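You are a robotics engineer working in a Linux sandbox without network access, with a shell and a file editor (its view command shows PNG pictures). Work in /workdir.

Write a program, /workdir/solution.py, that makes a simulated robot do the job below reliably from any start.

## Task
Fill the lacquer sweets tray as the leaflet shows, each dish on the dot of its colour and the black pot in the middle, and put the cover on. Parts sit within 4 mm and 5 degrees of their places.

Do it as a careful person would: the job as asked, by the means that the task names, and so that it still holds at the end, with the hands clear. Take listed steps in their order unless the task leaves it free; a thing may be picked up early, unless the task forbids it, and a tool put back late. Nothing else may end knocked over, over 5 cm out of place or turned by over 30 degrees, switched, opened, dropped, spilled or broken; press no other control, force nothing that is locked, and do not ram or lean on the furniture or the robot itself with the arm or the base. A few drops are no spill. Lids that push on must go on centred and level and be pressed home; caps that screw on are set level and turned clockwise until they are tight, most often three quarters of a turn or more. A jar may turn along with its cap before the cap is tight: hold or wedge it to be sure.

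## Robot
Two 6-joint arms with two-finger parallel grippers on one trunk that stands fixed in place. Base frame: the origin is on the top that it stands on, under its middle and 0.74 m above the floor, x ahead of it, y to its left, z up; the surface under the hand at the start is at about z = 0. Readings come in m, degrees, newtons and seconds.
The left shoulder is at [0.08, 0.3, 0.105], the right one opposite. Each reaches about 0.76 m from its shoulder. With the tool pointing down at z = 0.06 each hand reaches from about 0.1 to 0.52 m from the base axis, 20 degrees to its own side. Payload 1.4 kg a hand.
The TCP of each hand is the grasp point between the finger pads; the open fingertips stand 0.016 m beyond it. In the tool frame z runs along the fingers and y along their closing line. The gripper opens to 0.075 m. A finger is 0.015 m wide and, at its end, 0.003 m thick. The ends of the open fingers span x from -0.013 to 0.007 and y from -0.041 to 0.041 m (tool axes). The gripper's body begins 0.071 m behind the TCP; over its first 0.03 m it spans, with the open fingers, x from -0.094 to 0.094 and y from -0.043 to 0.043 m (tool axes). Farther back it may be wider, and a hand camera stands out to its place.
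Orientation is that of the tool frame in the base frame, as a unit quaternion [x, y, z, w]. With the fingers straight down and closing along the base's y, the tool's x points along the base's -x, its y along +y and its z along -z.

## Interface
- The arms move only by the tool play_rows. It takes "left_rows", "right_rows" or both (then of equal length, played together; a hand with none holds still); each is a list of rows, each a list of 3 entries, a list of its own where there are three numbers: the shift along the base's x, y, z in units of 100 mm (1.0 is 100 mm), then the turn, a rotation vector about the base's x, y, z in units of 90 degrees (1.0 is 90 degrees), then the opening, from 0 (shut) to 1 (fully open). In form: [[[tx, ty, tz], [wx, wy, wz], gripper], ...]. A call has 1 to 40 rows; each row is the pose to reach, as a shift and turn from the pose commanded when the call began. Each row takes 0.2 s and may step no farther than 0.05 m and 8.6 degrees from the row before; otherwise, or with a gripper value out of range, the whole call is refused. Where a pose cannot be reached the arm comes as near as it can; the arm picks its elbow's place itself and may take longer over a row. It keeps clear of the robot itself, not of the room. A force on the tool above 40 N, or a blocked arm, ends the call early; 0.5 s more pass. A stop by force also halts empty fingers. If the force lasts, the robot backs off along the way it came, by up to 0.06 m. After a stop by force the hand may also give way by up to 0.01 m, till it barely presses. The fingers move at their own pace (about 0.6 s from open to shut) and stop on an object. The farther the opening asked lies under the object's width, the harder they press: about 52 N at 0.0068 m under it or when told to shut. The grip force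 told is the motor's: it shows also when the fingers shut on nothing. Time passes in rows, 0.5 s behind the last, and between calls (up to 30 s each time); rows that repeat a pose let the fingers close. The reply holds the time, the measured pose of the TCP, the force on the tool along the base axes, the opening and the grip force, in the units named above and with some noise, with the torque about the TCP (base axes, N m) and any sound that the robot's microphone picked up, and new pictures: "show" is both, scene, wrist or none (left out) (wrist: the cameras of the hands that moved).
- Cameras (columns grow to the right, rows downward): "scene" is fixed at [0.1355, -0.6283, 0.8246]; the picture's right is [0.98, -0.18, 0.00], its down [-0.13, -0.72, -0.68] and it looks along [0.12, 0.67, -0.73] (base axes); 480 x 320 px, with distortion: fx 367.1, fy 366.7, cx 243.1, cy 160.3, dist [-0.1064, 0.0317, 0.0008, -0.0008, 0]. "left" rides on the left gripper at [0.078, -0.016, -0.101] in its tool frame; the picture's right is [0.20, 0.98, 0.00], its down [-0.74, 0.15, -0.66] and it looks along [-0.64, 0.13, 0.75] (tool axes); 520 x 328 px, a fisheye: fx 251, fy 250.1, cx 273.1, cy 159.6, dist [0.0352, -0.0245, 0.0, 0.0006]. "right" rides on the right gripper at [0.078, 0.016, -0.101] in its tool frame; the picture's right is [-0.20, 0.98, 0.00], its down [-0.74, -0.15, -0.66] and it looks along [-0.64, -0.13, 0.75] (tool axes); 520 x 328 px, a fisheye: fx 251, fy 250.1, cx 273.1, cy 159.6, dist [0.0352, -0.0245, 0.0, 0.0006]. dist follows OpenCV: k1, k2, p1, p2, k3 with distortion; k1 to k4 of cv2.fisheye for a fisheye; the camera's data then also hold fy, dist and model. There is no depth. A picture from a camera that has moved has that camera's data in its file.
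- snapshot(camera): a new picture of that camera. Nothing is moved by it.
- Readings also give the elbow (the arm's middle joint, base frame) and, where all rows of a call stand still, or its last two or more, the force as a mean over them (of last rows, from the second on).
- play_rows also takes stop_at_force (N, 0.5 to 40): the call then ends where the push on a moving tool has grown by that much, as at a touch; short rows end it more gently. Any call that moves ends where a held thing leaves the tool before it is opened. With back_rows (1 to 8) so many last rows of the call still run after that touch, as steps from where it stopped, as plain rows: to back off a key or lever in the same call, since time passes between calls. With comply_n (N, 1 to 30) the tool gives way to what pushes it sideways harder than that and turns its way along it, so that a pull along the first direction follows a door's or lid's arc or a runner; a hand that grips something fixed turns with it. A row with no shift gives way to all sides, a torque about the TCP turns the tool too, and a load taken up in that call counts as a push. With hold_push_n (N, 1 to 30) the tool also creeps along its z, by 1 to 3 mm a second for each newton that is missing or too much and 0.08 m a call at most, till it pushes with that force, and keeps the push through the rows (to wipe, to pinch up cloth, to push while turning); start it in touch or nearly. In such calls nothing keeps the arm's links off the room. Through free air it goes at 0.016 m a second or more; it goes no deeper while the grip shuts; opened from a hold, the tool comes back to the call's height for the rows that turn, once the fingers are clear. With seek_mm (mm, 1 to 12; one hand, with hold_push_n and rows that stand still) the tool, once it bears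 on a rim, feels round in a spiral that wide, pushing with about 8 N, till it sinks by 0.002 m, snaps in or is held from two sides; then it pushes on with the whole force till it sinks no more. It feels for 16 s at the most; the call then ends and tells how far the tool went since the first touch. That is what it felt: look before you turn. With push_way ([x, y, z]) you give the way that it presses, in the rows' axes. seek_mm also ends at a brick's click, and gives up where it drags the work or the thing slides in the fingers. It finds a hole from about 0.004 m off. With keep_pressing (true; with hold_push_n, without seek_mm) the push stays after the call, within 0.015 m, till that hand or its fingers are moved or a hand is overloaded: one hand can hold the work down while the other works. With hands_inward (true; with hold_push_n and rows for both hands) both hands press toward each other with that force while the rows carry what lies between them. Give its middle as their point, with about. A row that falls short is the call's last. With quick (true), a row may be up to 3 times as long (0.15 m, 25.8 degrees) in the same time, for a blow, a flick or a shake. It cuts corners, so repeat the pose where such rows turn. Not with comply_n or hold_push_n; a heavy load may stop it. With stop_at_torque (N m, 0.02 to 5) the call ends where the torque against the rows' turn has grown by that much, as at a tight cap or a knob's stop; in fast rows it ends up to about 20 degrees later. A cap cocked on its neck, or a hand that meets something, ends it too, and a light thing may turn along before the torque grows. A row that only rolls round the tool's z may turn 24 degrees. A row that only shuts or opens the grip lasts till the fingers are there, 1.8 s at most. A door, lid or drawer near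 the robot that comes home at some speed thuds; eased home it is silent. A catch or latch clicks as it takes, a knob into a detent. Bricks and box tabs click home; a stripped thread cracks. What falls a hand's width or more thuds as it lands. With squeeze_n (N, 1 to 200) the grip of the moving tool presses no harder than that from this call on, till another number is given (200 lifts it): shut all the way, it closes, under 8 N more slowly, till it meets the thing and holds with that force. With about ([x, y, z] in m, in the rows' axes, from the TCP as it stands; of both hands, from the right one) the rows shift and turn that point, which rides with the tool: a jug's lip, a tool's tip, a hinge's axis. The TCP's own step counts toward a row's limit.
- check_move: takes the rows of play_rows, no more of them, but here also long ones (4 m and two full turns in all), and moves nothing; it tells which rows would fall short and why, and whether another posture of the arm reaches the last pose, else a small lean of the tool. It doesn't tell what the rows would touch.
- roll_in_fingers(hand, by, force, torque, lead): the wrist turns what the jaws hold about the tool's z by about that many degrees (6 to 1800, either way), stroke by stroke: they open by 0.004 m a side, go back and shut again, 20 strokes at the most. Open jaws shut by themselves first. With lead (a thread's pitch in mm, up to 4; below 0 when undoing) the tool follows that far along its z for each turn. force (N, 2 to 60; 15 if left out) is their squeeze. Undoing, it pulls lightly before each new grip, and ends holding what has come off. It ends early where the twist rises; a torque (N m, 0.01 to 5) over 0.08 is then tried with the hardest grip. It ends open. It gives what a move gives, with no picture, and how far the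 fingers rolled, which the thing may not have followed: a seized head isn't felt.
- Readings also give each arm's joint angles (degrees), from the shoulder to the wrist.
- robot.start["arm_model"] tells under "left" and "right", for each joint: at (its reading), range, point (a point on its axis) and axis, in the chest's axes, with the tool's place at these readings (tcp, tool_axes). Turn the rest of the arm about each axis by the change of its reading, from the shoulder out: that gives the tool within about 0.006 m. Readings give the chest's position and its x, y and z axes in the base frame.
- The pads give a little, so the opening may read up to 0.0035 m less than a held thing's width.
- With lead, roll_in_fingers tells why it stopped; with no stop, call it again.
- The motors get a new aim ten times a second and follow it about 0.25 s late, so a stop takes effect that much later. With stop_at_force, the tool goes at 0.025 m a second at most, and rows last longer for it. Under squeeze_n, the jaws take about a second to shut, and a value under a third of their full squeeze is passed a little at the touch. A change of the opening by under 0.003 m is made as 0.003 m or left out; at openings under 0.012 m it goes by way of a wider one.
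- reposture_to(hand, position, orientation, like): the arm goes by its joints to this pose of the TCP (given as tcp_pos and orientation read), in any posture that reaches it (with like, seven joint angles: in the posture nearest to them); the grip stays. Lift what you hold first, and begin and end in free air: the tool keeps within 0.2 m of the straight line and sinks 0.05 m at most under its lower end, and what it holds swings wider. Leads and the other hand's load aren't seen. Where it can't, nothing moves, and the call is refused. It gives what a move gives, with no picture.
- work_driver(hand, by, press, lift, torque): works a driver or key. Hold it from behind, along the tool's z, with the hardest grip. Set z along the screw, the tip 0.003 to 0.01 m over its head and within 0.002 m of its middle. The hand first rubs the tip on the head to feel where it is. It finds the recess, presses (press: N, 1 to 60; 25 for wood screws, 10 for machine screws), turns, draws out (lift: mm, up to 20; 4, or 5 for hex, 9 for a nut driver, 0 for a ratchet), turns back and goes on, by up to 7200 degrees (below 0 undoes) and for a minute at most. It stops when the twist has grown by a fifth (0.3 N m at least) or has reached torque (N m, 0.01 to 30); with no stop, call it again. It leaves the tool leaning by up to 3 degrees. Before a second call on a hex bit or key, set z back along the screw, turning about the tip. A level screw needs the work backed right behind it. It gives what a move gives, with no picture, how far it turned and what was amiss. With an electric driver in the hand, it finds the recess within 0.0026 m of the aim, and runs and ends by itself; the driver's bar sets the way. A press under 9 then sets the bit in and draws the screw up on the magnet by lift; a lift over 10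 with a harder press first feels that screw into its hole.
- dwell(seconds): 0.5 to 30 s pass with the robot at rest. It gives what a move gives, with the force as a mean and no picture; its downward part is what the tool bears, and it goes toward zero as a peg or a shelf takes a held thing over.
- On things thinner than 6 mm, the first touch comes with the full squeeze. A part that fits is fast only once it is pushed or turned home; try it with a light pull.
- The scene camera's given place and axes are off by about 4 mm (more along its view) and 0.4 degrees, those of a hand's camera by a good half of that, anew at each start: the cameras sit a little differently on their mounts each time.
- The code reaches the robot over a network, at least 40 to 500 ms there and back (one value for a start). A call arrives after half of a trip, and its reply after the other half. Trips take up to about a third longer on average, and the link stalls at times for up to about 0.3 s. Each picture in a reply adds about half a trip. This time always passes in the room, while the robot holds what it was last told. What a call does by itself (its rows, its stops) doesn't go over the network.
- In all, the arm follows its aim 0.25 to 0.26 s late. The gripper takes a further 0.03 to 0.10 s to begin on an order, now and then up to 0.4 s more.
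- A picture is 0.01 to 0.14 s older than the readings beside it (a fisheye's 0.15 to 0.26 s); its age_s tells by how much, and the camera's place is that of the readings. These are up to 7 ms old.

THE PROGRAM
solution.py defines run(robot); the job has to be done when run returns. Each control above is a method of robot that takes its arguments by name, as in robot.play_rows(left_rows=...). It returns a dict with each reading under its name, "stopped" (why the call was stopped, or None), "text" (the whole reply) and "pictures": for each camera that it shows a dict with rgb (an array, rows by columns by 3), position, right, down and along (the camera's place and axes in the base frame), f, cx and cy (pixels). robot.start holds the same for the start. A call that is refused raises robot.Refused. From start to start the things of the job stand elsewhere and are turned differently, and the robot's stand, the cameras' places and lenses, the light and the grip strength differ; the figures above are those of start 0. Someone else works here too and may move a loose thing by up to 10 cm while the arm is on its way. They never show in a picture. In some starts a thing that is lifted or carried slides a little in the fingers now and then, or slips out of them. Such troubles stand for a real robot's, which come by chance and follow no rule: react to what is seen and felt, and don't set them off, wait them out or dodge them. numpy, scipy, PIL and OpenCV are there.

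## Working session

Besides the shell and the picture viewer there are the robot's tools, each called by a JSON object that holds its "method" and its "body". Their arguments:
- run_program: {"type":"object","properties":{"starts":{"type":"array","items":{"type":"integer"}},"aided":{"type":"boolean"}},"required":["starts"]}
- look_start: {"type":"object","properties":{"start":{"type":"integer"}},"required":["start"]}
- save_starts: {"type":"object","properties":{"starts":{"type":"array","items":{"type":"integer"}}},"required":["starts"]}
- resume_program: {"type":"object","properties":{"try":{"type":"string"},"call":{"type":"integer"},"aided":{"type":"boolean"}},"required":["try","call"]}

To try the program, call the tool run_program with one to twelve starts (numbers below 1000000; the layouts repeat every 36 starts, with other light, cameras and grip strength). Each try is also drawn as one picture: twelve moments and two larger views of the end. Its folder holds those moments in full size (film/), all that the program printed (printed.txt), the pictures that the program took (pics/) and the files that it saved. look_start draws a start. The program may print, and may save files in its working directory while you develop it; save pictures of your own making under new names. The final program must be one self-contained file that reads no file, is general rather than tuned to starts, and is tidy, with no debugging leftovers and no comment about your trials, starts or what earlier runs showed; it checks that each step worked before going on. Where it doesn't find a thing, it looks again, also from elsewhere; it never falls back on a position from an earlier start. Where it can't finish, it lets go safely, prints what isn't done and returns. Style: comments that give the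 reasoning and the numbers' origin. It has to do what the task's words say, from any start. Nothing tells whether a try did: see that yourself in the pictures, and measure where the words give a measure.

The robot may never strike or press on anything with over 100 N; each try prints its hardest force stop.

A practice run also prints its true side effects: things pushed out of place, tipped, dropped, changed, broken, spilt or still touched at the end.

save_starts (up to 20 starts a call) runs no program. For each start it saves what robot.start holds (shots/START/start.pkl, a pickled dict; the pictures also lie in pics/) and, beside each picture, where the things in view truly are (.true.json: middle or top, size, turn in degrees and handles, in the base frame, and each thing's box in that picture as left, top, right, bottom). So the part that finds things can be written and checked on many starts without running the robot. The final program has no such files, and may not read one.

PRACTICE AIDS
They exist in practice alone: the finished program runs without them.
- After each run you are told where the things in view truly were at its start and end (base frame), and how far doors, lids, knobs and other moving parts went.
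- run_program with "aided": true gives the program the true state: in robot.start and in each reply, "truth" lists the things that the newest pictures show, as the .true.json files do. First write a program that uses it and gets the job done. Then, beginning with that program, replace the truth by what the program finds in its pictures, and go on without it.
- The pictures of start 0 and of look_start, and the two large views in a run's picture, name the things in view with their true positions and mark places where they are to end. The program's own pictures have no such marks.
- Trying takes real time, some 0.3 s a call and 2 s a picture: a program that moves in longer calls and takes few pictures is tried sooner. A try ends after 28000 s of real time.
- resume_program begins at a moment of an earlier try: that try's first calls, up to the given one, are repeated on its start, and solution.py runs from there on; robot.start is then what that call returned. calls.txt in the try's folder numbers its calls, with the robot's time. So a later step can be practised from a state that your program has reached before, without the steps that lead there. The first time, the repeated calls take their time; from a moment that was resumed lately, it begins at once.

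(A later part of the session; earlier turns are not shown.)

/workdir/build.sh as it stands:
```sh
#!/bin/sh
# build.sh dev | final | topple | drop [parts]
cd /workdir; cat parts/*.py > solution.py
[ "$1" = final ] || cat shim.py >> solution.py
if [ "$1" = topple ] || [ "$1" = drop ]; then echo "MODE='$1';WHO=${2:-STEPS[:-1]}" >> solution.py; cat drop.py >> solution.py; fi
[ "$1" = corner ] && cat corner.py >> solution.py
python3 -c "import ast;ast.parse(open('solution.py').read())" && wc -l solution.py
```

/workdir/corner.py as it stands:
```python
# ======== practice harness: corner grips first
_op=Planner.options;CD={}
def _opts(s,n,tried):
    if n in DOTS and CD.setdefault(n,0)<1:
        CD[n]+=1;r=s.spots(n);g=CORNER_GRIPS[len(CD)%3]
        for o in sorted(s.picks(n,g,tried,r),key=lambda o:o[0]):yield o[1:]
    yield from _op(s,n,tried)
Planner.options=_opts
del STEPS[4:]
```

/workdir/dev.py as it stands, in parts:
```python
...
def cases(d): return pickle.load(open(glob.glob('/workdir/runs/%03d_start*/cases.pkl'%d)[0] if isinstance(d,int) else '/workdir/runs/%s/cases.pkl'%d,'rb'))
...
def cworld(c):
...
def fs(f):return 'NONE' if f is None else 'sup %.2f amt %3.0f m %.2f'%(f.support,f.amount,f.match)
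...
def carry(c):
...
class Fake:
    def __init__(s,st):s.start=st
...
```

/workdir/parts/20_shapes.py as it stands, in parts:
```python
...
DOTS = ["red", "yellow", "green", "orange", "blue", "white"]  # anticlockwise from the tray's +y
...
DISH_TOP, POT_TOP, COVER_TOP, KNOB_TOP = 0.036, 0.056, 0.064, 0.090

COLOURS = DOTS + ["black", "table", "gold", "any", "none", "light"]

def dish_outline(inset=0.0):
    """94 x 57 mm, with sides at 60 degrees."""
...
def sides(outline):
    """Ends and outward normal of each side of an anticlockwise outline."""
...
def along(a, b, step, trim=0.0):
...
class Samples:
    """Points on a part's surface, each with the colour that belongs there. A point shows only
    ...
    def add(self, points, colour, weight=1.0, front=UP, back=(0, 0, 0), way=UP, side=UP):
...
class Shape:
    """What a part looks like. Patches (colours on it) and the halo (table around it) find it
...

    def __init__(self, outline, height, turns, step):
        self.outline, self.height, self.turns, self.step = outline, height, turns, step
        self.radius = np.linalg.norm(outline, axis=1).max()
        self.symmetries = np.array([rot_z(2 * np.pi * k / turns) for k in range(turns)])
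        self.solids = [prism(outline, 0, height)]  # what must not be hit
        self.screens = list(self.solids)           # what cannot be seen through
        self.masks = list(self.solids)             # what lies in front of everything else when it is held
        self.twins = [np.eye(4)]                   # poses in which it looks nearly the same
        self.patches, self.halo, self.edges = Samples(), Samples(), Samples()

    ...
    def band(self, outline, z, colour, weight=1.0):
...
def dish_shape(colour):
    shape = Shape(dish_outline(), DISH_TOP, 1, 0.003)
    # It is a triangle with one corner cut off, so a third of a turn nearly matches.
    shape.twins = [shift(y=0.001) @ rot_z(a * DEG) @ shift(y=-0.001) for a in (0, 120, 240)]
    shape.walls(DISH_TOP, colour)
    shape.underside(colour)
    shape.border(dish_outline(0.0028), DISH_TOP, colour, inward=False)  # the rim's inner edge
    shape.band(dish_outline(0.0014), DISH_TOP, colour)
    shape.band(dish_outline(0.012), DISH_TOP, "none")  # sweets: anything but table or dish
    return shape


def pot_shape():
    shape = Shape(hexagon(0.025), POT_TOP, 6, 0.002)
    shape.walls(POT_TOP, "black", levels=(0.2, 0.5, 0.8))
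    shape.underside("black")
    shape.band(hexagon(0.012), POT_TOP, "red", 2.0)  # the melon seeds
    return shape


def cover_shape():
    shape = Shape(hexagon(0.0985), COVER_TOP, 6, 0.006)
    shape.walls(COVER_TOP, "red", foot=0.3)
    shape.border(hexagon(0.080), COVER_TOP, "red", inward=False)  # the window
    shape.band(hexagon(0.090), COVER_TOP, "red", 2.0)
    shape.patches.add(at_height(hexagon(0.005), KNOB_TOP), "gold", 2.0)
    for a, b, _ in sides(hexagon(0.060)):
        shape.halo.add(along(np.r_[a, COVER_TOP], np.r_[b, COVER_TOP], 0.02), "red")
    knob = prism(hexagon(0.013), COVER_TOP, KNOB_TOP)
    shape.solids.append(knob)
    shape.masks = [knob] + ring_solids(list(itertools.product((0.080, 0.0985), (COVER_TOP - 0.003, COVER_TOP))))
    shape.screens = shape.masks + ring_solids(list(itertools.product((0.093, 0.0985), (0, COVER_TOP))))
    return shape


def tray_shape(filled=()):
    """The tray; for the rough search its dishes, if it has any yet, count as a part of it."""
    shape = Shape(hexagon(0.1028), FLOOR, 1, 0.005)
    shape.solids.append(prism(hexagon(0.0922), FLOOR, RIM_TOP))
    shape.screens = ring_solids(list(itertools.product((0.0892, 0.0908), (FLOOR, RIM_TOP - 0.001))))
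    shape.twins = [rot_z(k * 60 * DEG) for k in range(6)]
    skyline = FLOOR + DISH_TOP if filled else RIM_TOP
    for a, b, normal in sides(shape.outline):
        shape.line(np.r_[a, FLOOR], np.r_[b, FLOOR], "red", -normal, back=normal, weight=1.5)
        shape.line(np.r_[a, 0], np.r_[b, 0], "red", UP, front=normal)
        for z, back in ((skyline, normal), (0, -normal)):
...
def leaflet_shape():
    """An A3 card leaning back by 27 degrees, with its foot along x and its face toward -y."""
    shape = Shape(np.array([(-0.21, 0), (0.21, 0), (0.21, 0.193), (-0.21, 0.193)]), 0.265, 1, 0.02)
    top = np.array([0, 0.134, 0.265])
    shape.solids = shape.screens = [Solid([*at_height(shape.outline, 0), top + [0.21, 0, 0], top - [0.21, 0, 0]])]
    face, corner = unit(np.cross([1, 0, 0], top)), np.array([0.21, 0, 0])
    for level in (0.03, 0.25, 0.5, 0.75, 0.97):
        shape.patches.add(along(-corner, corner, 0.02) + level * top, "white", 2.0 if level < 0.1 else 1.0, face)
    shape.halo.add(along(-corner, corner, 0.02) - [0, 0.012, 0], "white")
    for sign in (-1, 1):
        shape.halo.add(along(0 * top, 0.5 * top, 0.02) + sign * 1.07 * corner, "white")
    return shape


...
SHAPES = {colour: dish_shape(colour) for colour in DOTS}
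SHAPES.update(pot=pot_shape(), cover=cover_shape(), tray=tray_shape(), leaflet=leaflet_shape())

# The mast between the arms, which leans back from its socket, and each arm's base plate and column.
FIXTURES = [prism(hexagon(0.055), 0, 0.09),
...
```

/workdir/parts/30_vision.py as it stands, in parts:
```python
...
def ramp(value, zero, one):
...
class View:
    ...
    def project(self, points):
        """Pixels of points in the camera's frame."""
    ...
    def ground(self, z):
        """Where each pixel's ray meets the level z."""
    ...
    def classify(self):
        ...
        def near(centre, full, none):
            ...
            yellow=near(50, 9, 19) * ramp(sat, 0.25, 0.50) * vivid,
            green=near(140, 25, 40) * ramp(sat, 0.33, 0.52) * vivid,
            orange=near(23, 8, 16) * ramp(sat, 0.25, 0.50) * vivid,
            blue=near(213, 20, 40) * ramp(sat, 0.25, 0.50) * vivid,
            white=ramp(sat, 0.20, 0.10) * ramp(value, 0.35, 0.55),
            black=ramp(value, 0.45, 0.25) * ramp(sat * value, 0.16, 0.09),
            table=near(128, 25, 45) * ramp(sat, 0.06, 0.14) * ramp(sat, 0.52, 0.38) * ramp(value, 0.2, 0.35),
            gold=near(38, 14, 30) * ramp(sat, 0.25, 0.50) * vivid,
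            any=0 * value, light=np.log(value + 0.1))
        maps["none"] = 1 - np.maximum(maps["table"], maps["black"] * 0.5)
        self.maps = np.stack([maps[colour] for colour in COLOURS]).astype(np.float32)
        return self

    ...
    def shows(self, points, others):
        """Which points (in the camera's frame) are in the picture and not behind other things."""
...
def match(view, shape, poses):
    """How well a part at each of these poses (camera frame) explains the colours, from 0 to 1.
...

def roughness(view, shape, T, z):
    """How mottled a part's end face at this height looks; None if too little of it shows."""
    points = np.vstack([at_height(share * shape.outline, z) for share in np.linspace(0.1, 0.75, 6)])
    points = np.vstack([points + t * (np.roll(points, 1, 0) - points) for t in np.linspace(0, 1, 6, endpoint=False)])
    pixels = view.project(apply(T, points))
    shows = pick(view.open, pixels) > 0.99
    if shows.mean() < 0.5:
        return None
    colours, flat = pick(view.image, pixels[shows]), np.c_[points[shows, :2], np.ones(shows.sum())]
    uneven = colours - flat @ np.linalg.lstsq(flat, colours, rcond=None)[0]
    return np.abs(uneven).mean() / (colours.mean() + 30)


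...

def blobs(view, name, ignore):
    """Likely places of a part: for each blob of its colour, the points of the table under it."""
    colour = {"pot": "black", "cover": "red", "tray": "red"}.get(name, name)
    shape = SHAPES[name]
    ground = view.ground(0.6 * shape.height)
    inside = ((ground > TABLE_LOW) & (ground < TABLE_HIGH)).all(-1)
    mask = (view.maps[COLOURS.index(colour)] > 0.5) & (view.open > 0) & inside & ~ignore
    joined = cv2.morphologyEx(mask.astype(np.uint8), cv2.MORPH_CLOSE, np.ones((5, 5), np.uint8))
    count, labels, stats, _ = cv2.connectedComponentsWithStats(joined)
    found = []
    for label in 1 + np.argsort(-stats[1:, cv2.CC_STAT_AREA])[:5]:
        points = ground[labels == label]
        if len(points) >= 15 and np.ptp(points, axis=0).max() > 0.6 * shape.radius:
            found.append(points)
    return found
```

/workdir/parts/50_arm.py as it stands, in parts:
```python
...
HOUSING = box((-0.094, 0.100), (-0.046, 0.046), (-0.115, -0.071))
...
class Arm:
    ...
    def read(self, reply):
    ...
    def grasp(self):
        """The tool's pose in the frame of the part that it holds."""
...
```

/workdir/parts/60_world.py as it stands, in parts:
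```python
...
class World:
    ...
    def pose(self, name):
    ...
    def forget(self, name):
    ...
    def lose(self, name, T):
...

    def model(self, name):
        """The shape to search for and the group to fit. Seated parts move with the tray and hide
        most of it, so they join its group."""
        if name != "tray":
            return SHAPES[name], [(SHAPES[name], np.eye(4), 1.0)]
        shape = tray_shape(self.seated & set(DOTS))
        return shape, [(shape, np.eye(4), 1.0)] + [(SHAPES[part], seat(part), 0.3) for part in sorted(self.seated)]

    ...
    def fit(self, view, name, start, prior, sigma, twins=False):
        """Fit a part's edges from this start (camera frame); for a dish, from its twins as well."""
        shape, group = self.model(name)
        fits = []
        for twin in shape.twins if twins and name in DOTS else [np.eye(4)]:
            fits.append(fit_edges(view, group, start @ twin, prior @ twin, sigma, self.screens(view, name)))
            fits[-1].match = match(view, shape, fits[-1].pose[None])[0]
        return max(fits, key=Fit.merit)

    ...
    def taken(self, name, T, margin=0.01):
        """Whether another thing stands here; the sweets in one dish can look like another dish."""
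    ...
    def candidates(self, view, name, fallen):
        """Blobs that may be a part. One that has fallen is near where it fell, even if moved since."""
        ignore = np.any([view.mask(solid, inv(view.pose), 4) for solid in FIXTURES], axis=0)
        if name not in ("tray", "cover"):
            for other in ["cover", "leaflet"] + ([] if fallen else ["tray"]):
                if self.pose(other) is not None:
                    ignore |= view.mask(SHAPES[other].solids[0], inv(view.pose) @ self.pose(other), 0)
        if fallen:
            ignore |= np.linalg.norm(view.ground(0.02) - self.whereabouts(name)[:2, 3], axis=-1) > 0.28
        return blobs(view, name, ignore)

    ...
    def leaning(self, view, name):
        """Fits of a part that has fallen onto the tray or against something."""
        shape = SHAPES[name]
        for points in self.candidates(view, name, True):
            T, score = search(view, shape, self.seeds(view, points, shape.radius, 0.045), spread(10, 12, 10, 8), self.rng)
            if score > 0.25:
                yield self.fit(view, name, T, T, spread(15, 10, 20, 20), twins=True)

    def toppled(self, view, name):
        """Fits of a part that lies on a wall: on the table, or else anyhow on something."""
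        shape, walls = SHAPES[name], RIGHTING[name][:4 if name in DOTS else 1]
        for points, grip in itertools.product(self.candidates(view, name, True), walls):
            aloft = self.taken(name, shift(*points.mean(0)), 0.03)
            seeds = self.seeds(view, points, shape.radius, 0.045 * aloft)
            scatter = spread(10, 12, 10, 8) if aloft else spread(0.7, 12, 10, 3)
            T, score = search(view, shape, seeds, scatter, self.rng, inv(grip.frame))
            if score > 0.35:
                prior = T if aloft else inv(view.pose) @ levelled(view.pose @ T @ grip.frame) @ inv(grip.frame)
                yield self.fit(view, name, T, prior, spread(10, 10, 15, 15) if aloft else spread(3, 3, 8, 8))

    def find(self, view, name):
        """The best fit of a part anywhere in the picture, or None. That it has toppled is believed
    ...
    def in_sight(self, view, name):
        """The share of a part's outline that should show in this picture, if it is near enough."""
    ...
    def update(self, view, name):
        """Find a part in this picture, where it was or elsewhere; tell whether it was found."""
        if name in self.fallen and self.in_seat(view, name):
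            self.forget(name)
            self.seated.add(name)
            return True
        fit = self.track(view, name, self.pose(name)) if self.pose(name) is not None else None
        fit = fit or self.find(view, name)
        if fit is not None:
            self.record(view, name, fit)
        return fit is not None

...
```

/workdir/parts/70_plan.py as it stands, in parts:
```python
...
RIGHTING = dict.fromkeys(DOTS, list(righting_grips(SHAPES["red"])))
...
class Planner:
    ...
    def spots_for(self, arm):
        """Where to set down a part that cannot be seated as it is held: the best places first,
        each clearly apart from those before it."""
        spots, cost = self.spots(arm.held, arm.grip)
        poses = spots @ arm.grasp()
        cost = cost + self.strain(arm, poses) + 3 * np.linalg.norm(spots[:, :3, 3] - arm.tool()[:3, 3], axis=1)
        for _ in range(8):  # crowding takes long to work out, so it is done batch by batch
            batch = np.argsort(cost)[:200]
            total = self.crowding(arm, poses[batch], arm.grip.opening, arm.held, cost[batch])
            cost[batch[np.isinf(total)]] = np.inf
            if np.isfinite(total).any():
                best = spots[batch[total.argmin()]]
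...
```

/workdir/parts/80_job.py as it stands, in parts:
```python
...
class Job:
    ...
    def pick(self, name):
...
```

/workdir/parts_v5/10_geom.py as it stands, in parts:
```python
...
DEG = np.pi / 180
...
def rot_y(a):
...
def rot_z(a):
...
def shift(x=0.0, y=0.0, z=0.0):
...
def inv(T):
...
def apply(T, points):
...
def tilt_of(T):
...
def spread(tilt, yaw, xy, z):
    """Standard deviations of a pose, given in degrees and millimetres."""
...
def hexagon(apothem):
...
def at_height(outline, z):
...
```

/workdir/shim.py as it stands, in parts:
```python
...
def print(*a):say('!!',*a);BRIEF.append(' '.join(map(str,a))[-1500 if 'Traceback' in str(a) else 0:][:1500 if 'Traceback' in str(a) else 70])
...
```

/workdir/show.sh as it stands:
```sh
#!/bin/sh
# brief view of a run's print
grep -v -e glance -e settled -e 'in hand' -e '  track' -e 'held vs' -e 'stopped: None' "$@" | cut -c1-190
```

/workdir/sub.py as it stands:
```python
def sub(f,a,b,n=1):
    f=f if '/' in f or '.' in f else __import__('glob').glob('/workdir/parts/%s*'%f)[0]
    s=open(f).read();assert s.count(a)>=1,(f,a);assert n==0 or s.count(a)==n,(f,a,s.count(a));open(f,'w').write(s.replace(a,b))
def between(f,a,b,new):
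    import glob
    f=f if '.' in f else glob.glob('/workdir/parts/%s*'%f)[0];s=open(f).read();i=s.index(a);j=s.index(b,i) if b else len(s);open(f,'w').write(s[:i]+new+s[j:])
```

View /tmp/m.png

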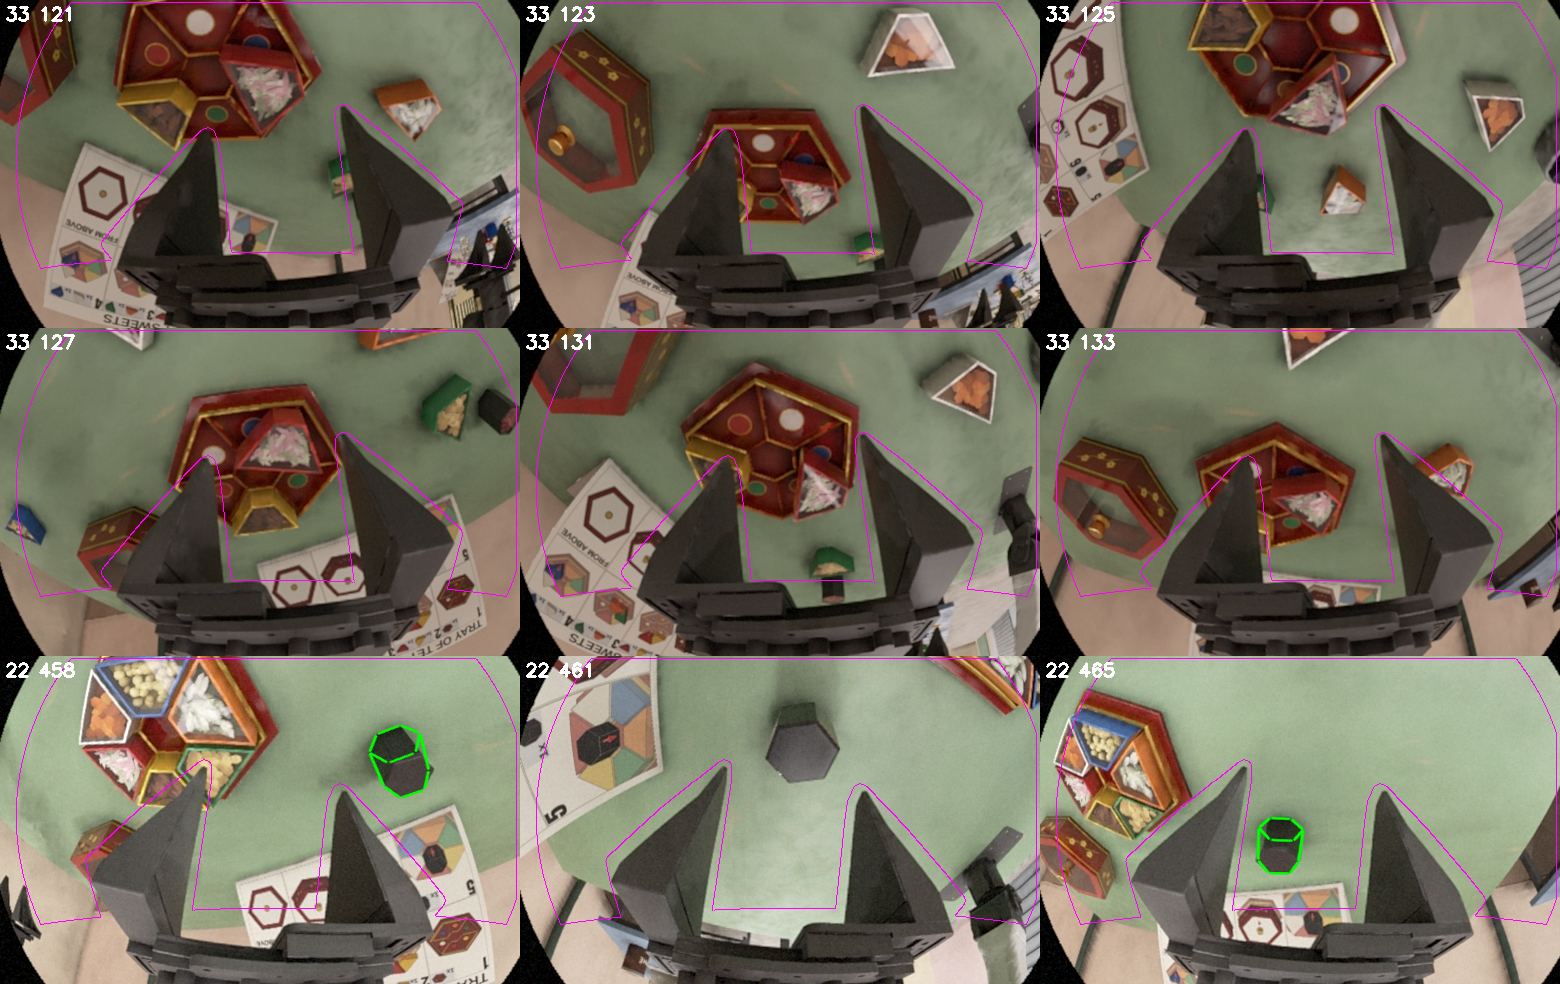

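```bash
cd /workdir && ./show.sh runs/026_start33/diag.txt | sed -n '/^325 /,$p' | grep -v 'stopped in row' | cut -c1-200 | awk '/check/{c++; if(c>5)next} {print}' | head -32
```

```text
325   588 == insert orange
332   601 !! orange: something was in the way
333   602 == insert orange
339   611 !! orange: something was in the way
340   612 == insert orange
342   614 !! orange: the place cannot be reached with this grip
343   616 == set down orange
344   619 !! orange: no free place to set the part down
345   621 == set down orange
346   622 !! orange: no free place to set the part down
347   624 == set down orange
348   626 !! orange: no free place to set the part down
349   627 == set down orange
350   628 !! orange: no free place to set the part down
351   630 == set down orange
352   632 !! orange: no free place to set the part down
353   633 == set down orange
354   634 !! orange: no free place to set the part down
355   636 !! ## orange FAILED 34
355   636 == set down orange
356   638 !! withdrawing: no free place to set the part down
357   639 == set down orange
358   641 !! withdrawing: no free place to set the part down
359   642 == set down orange
360   644 !! withdrawing: no free place to set the part down
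361   645 == set down orange
362   647 !! withdrawing: no free place to set the part down
363   648 == set down orange
364   650 !! green: no free place to set the part down
365   651 == set down orange
366   653 !! green: no free place to set the part down
367   654 == set down orange
```

```bash
cd /workdir && cp -r parts parts_v6 && cat > e7.py <<'EOF'
from sub import *
sub('20','"table", "gold", "any"','"table", "gold", "pale", "any"')
sub('30','''            any=0 * value,''','''            pale=ramp(sat, 0.50, 0.30) * ramp(value, 0.45, 0.75) * (1 - near(128, 25, 45) * ramp(sat, 0.10, 0.18)),
            any=0 * value,''')
sub('20','''    def __init__(self, outline, height, turns, step):
        self.outline, self.height, self.turns, self.step = outline, height, turns, step
''','''    def __init__(self, colour, outline, height, turns, step):
        self.colour, self.outline, self.height, self.turns, self.step = colour, outline, height, turns, step
''')
sub('20','Shape(dish_outline(),','Shape(colour, dish_outline(),')
sub('20','Shape(hexagon(0.025)','Shape("black", hexagon(0.025)')
sub('20','Shape(hexagon(0.0985)','Shape("red", hexagon(0.0985)')
sub('20','Shape(hexagon(0.1028)','Shape("red", hexagon(0.1028)')
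sub('20','Shape(np.array([(-0.21','Shape("white", np.array([(-0.21')
sub('20','''def pot_shape():''','''def red_on_red():
    """On the red tray the red dish stands out only by its pale sweets."""
    shape = dish_shape("red")
    shape.colour, shape.patches, shape.halo = "pale", Samples(), Samples()
    shape.band(dish_outline(0.0014), DISH_TOP, "red", 0.5)
    for inset in (0.012, 0.019):
        shape.band(dish_outline(inset), DISH_TOP - 0.006, "pale", 2.0)
    for a, b, _ in sides(dish_outline(-0.004)):
        shape.halo.add(along(np.r_[a, DISH_TOP], np.r_[b, DISH_TOP], 0.01), "pale")
    return shape


def pot_shape():''')
sub('20','''leaflet=leaflet_shape())
''','''leaflet=leaflet_shape())
RED_ON_RED = red_on_red()
''')
sub('30','''def blobs(view, name, ignore):''','''def blobs(view, shape, ignore):''')
sub('30','''    colour = {"pot": "black", "cover": "red", "tray": "red"}.get(name, name)
    shape = SHAPES[name]
''','')
sub('30','COLOURS.index(colour)] > 0.5','COLOURS.index(shape.colour)] > 0.5')
sub('60','return blobs(view, name, ignore)','return blobs(view, SHAPES[name], ignore)')
sub('60','''            fits[-1].match = match(view, shape, fits[-1].pose[None])[0]
''','''            guises = [shape, RED_ON_RED] if name == "red" and self.on_tray(view.pose @ fits[-1].pose) else [shape]
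            fits[-1].match = max(match(view, guise, fits[-1].pose[None])[0] for guise in guises)
''')
sub('60','''    def model(self, name):''','''    def on_tray(self, T):
        return "tray" in self.flat and np.linalg.norm((T - self.pose("tray"))[:2, 3]) < 0.13

    def model(self, name):''')
sub('60','''        shape = SHAPES[name]
        for points in self.candidates(view, name, True):
            T, score''','''        leads = [(SHAPES[name], points) for points in self.candidates(view, name, True)]
        if name == "red" and "tray" in self.flat:
            off_tray = np.linalg.norm(view.ground(DISH_TOP) - self.pose("tray")[:2, 3], axis=-1) > 0.15
            leads += [(RED_ON_RED, points) for points in blobs(view, RED_ON_RED, off_tray)]
        for shape, points in leads:
            T, score''')
sub('60','''        """Fits of a part that lies on a wall: on the table, or else anyhow on something."""
        shape, walls = SHAPES[name], RIGHTING[name][:4 if name in DOTS else 1]
        for points, grip in itertools.product(self.candidates(view, name, True), walls):
            aloft = self.taken(name, shift(*points.mean(0)), 0.03)
''','''        """Fits of a part that lies on a wall or on its lid: on the table, or else anyhow on something.
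        A plain red wall could be seen into any part of the tray or the cover."""
        shape = SHAPES[name]
        rests = RIGHTING[name][:4] if name in DOTS else RIGHTING[name][-2:]
        for points, grip in itertools.product(self.candidates(view, name, True), rests):
            aloft = self.taken(name, shift(*points.mean(0)), 0.03)
            if aloft and name == "red":
                continue
''')
sub('70','''        spots, cost = self.spots(arm.held, arm.grip)
        poses = spots @ arm.grasp()
''','''        (spots, cost), grasp = self.spots(arm.held, arm.grip), arm.grasp()
        # A part that has swung far in the fingers has to come down on an edge.
        swings = grasp @ np.array([rot_y(angle * DEG) for angle in (0, 15, -15, 30, -30, 45, -45)]) @ inv(grasp)
        heights = apply(spots[-1:, None] @ swings @ grasp, HOUSING.corners)[..., 2].min((0, 2), initial=1)
        spots = spots @ swings[np.minimum(heights, 0.008).argmax()]
        spots[:, 2, 3] -= apply(spots, SHAPES[arm.held].solids[0].corners)[..., 2].min(-1)
        poses = spots @ grasp
''')
EOF
python3 e7.py && cat > t69.py <<'EOF'
exec(open('dev.py').read())
d,n=sys.argv[1:3];C=cases(d);lo,hi=map(int,sys.argv[3:5])
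for k in sorted(C):
    c=C[k]
    if not lo<=k<=hi or c['held']:continue
    t=c['truth'][n];w=cworld(c);w.lose(n,shift(*t['centre'])@shift(.02,.02,.03));w.fallen.add(n);v=carry(c);p=apply(inv(v.pose),np.array([t['centre']]))
    if not v.shows(p,[])[0]:continue
    t0=time.time();f=w.find(v,n)
    print(k,'d %.2f'%np.linalg.norm(p),fs(f),'' if f is None else 'tilt %3.0f err %s'%(tilt_of(v.pose@f.pose)/DEG,((v.pose@f.pose@shift(z=SHAPES[n].height/2))[:3,3]-t['centre'])*1e3),'true',t['tilt'],'%.0fs'%(time.time()-t0))
EOF
(python3 t69.py 026_start33 red 121 215 > /tmp/a.txt & python3 t69.py 026_start22 pot 458 490 > /tmp/b.txt; wait; cat /tmp/a.txt /tmp/b.txt)
```

```text
121 d 0.24 sup 0.85 amt 130 m 0.50 tilt   5 err [-0.55  0.01 -1.91] true 3 1s
123 d 0.32 sup 0.59 amt  92 m 0.49 tilt   4 err [ 5.04  4.30 -7.63] true 4 1s
125 d 0.26 sup 0.58 amt  80 m 0.49 tilt   4 err [-1.21  2.24 -5.52] true 4 0s
127 d 0.26 sup 0.89 amt 119 m 0.47 tilt   4 err [-1.43 -1.83 -2.41] true 4 1s
129 d 0.24 sup 0.65 amt 101 m 0.53 tilt  12 err [ 2.18  0.05 -4.36] true 4 1s
131 d 0.30 sup 0.61 amt  84 m 0.43 tilt   3 err [ 1.96  4.53 -6.27] true 4 1s
133 d 0.31 sup 0.68 amt 112 m 0.49 tilt   4 err [ 0.93  0.14 -1.88] true 4 0s
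138 d 0.27 sup 0.79 amt 111 m 0.48 tilt   4 err [-1.70 -0.13 -1.26] true 4 1s
168 d 0.22 sup 0.89 amt  81 m 0.38 tilt   5 err [ 2.82 -1.64 -1.94] true 4 1s
174 d 0.31 sup 0.67 amt 101 m 0.46 tilt   5 err [-1.64  7.01 -8.14] true 4 1s
177 d 0.21 sup 0.89 amt 109 m 0.43 tilt   4 err [-1.36  0.67  2.42] true 4 1s
179 d 0.24 sup 0.77 amt 127 m 0.57 tilt   6 err [-0.21  1.20 -2.62] true 4 1s
181 d 0.32 NONE  true 4 1s
185 d 0.24 sup 0.86 amt  94 m 0.48 tilt   6 err [-0.87  1.38 -3.60] true 4 0s
188 d 0.29 sup 0.67 amt  83 m 0.45 tilt   8 err [  2.34  10.16 -12.45] true 4 0s
192 d 0.35 NONE  true 4 1s
198 d 0.43 NONE  true 4 0s
200 d 0.34 sup 0.72 amt  75 m 0.41 tilt   5 err [ 8.09  1.82 -8.37] true 4 1s
205 d 0.27 sup 0.76 amt 109 m 0.47 tilt   4 err [-0.65 -0.80 -1.03] true 4 1s
458 d 0.28 sup 1.00 amt  78 m 1.00 tilt 179 err [ 1.40  0.59 -3.68] true 180 1s
461 d 0.22 sup 0.79 amt  48 m 0.77 tilt   6 err [ 1.43 -5.62  7.32] true 180 0s
463 d 0.23 NONE  true 180 1s
465 d 0.33 sup 0.96 amt  81 m 0.96 tilt 178 err [ 2.55 -1.11 -5.33] true 180 1s
468 d 0.22 sup 0.51 amt  35 m 0.93 tilt   7 err [ 2.82  4.59 -2.55] true 180 0s
470 d 0.15 NONE  true 180 0s
472 d 0.22 NONE  true 180 1s
474 d 0.33 sup 0.97 amt  84 m 0.94 tilt 178 err [ 2.10 -0.91 -5.00] true 180 1s
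477 d 0.22 sup 0.74 amt  53 m 0.66 tilt 176 err [ 0.64 -1.71 -6.28] true 180 0s
479 d 0.23 sup 0.55 amt  53 m 0.86 tilt  90 err [  6.42   3.54 -10.19] true 180 1s
482 d 0.21 sup 0.54 amt  37 m 0.51 tilt   5 err [-3.31 -1.26  5.66] true 180 1s
484 d 0.23 NONE  true 180 0s
486 d 0.33 sup 0.95 amt  83 m 0.93 tilt 178 err [ 0.96 -0.82 -4.07] true 180 1s
489 d 0.21 sup 0.44 amt  40 m 0.75 tilt  88 err [-3.51  2.20 -8.43] true 180 0s
```

```bash
cd /workdir && cat > t70.py <<'EOF'
exec(open('dev.py').read())
def feats(v,T,z):
    sh=SHAPES['pot'];r=roughness(v,sh,T,z)
    pts=np.vstack([at_height(s*sh.outline,z) for s in np.linspace(.1,.7,8)]);pts=np.vstack([pts+t*(np.roll(pts,1,0)-pts) for t in np.linspace(0,1,6,endpoint=False)])
    c=pick(v.image,v.project(apply(T,pts)));red=(c[:,0]-.5*(c[:,1]+c[:,2]))
    return r,np.percentile(red,80),c.mean(),np.std(red)
for d,lo,hi,up in [('026_start22',458,523,0)]+[(d,0,999,1) for d in ('026_start22','025_start33','025_start31','019_start4','019_start9','019_start6','019_start14')]:
    C=cases(d);out=[]
    for k in sorted(C):
        c=C[k];t=c['truth'].get('pot')
        if not lo<=k<=hi or c['held'] or t is None or t['tilt']!=(0 if up else 180) or t['centre'][2]>.03:continue
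        v=carry(c);w=cworld(c);w.forget('pot');P=shift(*t['centre'][:2])
        if not v.shows(apply(inv(v.pose),np.array([t['centre']])),[])[0] or np.linalg.norm(v.pose[:3,3]-t['centre'])>.34:continue
        f=max((w.fit(v,'pot',inv(v.pose)@P@rot_z(a),inv(v.pose)@P@rot_z(a),spread(2,20,10,6)) for a in (0,.35,.7)),key=lambda f:f.support)
        if f.support<.6:continue
        r=feats(v,f.pose,POT_TOP)
        if r[0] is not None:out.append((r[0]*1e3,*r[1:]))
    print(d,'lid' if up else 'BOTTOM',len(out),' '.join('%.0f/%.0f/%.0f'%(o[0],o[1],o[2]) for o in sorted(out)[::1 if not up else max(1,len(out)//9)]))
EOF
python3 t70.py
```

```text
026_start22 BOTTOM 27 11/-4/60 13/2/27 13/-2/42 14/2/32 15/2/32 16/1/33 16/3/28 16/1/34 16/2/31 16/2/32 16/2/32 16/1/45 16/2/27 17/-2/42 17/1/35 17/2/34 17/1/33 17/-1/29 18/0/35 18/-1/30 18/0/28 22/2/33 24/-1/28 27/-5/52 39/-2/35 41/-2/34 55/-0/21
026_start22 lid 11 64/24/80 67/41/54 71/41/65 83/49/58 86/48/60 96/51/73 99/53/57 114/42/74 184/36/94 192/24/176 242/49/81
025_start33 lid 8 79/45/58 89/43/56 92/49/76 99/53/69 107/57/66 115/66/75 182/17/130 254/25/113
025_start31 lid 7 59/48/65 59/41/54 73/46/55 79/60/66 82/44/57 83/52/62 88/60/63
019_start4 lid 1 57/46/57
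019_start9 lid 0 
019_start6 lid 3 43/18/29 72/27/36 104/56/48
019_start14 lid 7 54/57/64 63/54/67 74/36/66 82/55/77 87/54/61 87/45/55 176/32/88
```

```bash
cd /workdir && grep -l 'TRUE 180' runs/025_*/diag.txt; grep -h -n -e 'located .* TRUE \(90\|180\)' runs/025_start13/diag.txt runs/025_start30/diag.txt | cut -c1-60; (python3 cases.py runs/025_start13:260 & python3 cases.py runs/025_start30:260; wait); cat > t71.py <<'EOF'
exec(open('dev.py').read())
import collections
R=collections.defaultdict(list)
for d in ('025_start13','025_start30','026_start22','025_start33','025_start31','019_start4','019_start9','019_start6','019_start14','019_start7','019_start0'):
    for k,c in cases(d).items():
        if c['held']:continue
        v=None
        for n in DOTS:
            t=c['truth'].get(n)
            if t is None or n not in c['poses'] or n in c['seated']:continue
            T=inv(c['cam'])@c['poses'][n];eye=inv(T)[:3,3];w=cworld(c)
            if np.linalg.norm(eye)>.35 or abs(tilt_of(c['poses'][n])/DEG-t['tilt'])>10 or np.linalg.norm((c['poses'][n]@shift(z=.018))[:3,3]-t['centre'])>.015:continue
            if max(eye[2]-.036,-eye[2])<.25*np.linalg.norm(eye):continue
            v=v or carry(c)
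            if w.in_sight(v,n)<.7:continue
            f=w.fit(v,n,T,T,spread(2,6,15,6))
            if f.support<.5:continue
            lid=eye[2]>.036;r=roughness(v,SHAPES[n],f.pose,.036*lid)
            if r is not None:R[(bool(lid),n)].append(r*1e3)
for k,a in sorted(R.items()):print(k,len(a),np.sort(a)[:12].round() if k[0] else np.sort(a).round(),np.median(a).round())
EOF
python3 t71.py
```

```text
runs/025_start31/diag.txt
290:364   709 ## located pot tilt 91 [468.8 276.5  18.7] TRU
292:360   756 ## located pot tilt 91 [269.0 -422.4  23.2] TR
303:377   790 ## located pot tilt 93 [316.1 -457.3  20.3] TR
runs/025_start30 71 257 260
runs/025_start13 75 254 260
(False, 'blue') 6 [  7.00   9.00  12.00  22.00  26.00  58.00] 17.0
(False, 'orange') 3 [  7.00   9.00  14.00] 9.0
(True, 'blue') 54 [ 124.00  138.00  148.00  148.00  154.00  174.00  177.00  183.00  185.00  205.00  214.00  214.00] 228.0
(True, 'green') 42 [ 109.00  127.00  130.00  132.00  133.00  133.00  134.00  135.00  135.00  136.00  137.00  138.00] 151.0
(True, 'orange') 53 [ 134.00  152.00  157.00  169.00  170.00  172.00  175.00  178.00  179.00  182.00  187.00  189.00] 209.0
(True, 'red') 41 [ 120.00  136.00  138.00  139.00  147.00  147.00  152.00  154.00  154.00  154.00  154.00  158.00] 172.0
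(True, 'white') 51 [  63.00   84.00  104.00  126.00  127.00  129.00  133.00  136.00  137.00  139.00  139.00  141.00] 157.0
(True, 'yellow') 44 [  70.00   75.00   81.00   88.00   94.00   94.00   96.00   98.00  101.00  101.00  104.00  107.00] 132.0
```

```bash
cd /workdir && cat > e8.py <<'EOF'
from sub import *
between('30','def roughness(','def blobs(','''def shows_lid(view, name, T, z):
    """Whether a part's end face at this height is its lid; None if the picture does not tell.
    The pot's seeds are red. Sweets mottle a dish's lid by over 6 %, twice as much as grain does its bottom."""
    points = np.vstack([at_height(share * SHAPES[name].outline, z) for share in np.linspace(0.1, 0.75, 6)])
    points = np.vstack([points + t * (np.roll(points, 1, 0) - points) for t in np.linspace(0, 1, 6, endpoint=False)])
    pixels = view.project(apply(T, points))
    shows = pick(view.open, pixels) > 0.99
    if shows.mean() < 0.5:
        return None
    colours, flat = pick(view.image, pixels[shows]), np.c_[points[shows, :2], np.ones(shows.sum())]
    if name == "pot":
        red, glare = np.percentile(colours @ [1, -0.5, -0.5], 80) > 9, colours.mean() > 120
        return None if glare and not red else red
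    uneven = colours - flat @ np.linalg.lstsq(flat, colours, rcond=None)[0]
    return np.abs(uneven).mean() > 0.045 * (colours.mean() + 30)


def lid_outward(view, name, fit):
    """A part has the same outline either way up, but only its lid shows what is in it.
    Turn the fit over if need be; tell whether either face showed well enough to decide."""
    height, eye = SHAPES[name].height, inv(fit.pose)[:3, 3]
    at_lid = eye[2] > height
    if max(eye[2] - height, -eye[2]) < 0.25 * np.linalg.norm(eye):
        return False
    lid = shows_lid(view, name, fit.pose, height * at_lid)
    if lid is not None and lid != at_lid:
        fit.pose = fit.pose @ shift(z=height) @ rot_y(np.pi)
    return lid is not None


''')
sub('60','''        fit = fit or self.find(view, name)
''','''        if fit is not None and name in self.fallen and name not in ("cover", self.placed):
            lid_outward(view, name, fit)
        fit = fit or self.find(view, name)
''')
EOF
python3 e8.py && python3 t69.py 026_start22 pot 458 490 | cut -c1-60 | grep -v NONE; ./build.sh topple "['red','green','pot']"
```

```text
458 d 0.28 sup 1.00 amt  78 m 1.00 tilt 179 err [ 1.40  0.59
461 d 0.22 sup 0.79 amt  48 m 0.77 tilt 174 err [ 1.43 -5.62
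465 d 0.33 sup 0.96 amt  81 m 0.96 tilt 178 err [ 2.55 -1.11
468 d 0.22 sup 0.51 amt  35 m 0.93 tilt 173 err [ 2.82  4.59
474 d 0.33 sup 0.97 amt  84 m 0.94 tilt 178 err [ 2.10 -0.91
477 d 0.22 sup 0.74 amt  53 m 0.66 tilt 176 err [ 0.64 -1.71
479 d 0.23 sup 0.55 amt  53 m 0.86 tilt  90 err [  6.42   3.
482 d 0.21 sup 0.54 amt  37 m 0.51 tilt 175 err [-3.31 -1.26
486 d 0.33 sup 0.95 amt  83 m 0.93 tilt 178 err [ 0.96 -0.82
489 d 0.21 sup 0.44 amt  40 m 0.75 tilt  92 err [-3.51  2.20
2088 solution.py
```

```bash
cd /workdir && ls && cat build.sh && wc -l parts/* && timeout 500 python3 t13.py 0 1 2 2>&1 | tail -20
```

```text
bench.pkl
build.sh
cases.py
chk.py
corner.py
dev.py
dims.py
drop.py
e1.py
e10.py
e11.py
e2.py
e3.py
e4.py
e5.py
e6.py
e7.py
e8.py
e9.py
fits.pkl
fits_cover.pkl
fits_dish.pkl
fits_pot.pkl
fits_tray.pkl
mkbench.py
mont.py
parts
parts_v1
parts_v2
parts_v3
parts_v4
parts_v5
parts_v6
pics
probe_base.py
runs
shim.py
shots
show.sh
sol_017.py
sol_keep.py
solution.py
src
start0
stuck.py
sub.py
t1.py
t10.py
t11.py
t12.py
t13.py
t14.py
t15.py
t16.py
t17.py
t18.py
t19.py
t2.py
t20.py
t21.py
t22.py
t23.py
t24.py
t25.py
t26.py
t27.py
t28.py
t29.py
t3.py
t30.py
t31.py
t32.py
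t33.py
t34.py
t35.py
t36.py
t37.py
t38.py
t39.py
t4.py
t40.py
t41.py
t42.py
t43.py
t44.py
t45.py
t46.py
t47.py
t48.py
t5.py
t50.py
t51.py
t52.py
t53.py
t54.py
t55.py
t56.py
t57.py
t58.py
t59.py
t6.py
t60.py
t61.py
t62.py
t63.py
t64.py
t65.py
t66.py
t67.py
t68.py
t69.py
t7.py
t70.py
t71.py
t8.py
t9.py
trayT.pkl
truthlib.py
v
var.py
#!/bin/sh
# build.sh dev | final | topple | drop [parts]
cd /workdir; cat parts/*.py > solution.py
[ "$1" = final ] || cat shim.py >> solution.py
if [ "$1" = topple ] || [ "$1" = drop ]; then echo "MODE='$1';WHO=${2:-STEPS[:-1]}" >> solution.py; cat drop.py >> solution.py; fi
[ "$1" = corner ] && cat corner.py >> solution.py
python3 -c "import ast;ast.parse(open('solution.py').read())" && wc -l solution.py
  121 parts/10_geom.py
   65 parts/15_kin.py
  242 parts/20_shapes.py
  353 parts/30_vision.py
  103 parts/40_estimate.py
  225 parts/50_arm.py
  267 parts/60_world.py
  255 parts/70_plan.py
  323 parts/80_job.py
 1954 total
 0  6s  | l5 l0 | l0 | l0 | l0 | l0 | r10L5 | l-20 | r-20
 1  8s  | l-15 | l0 | l0 l0 | l0 l0 ?white | l0 | l0 | r10 l0
 2 10s  | l-30 | l0 | l10 | l-15 l0 | l0 | l-5L5 | l0 | r-10 l5
```

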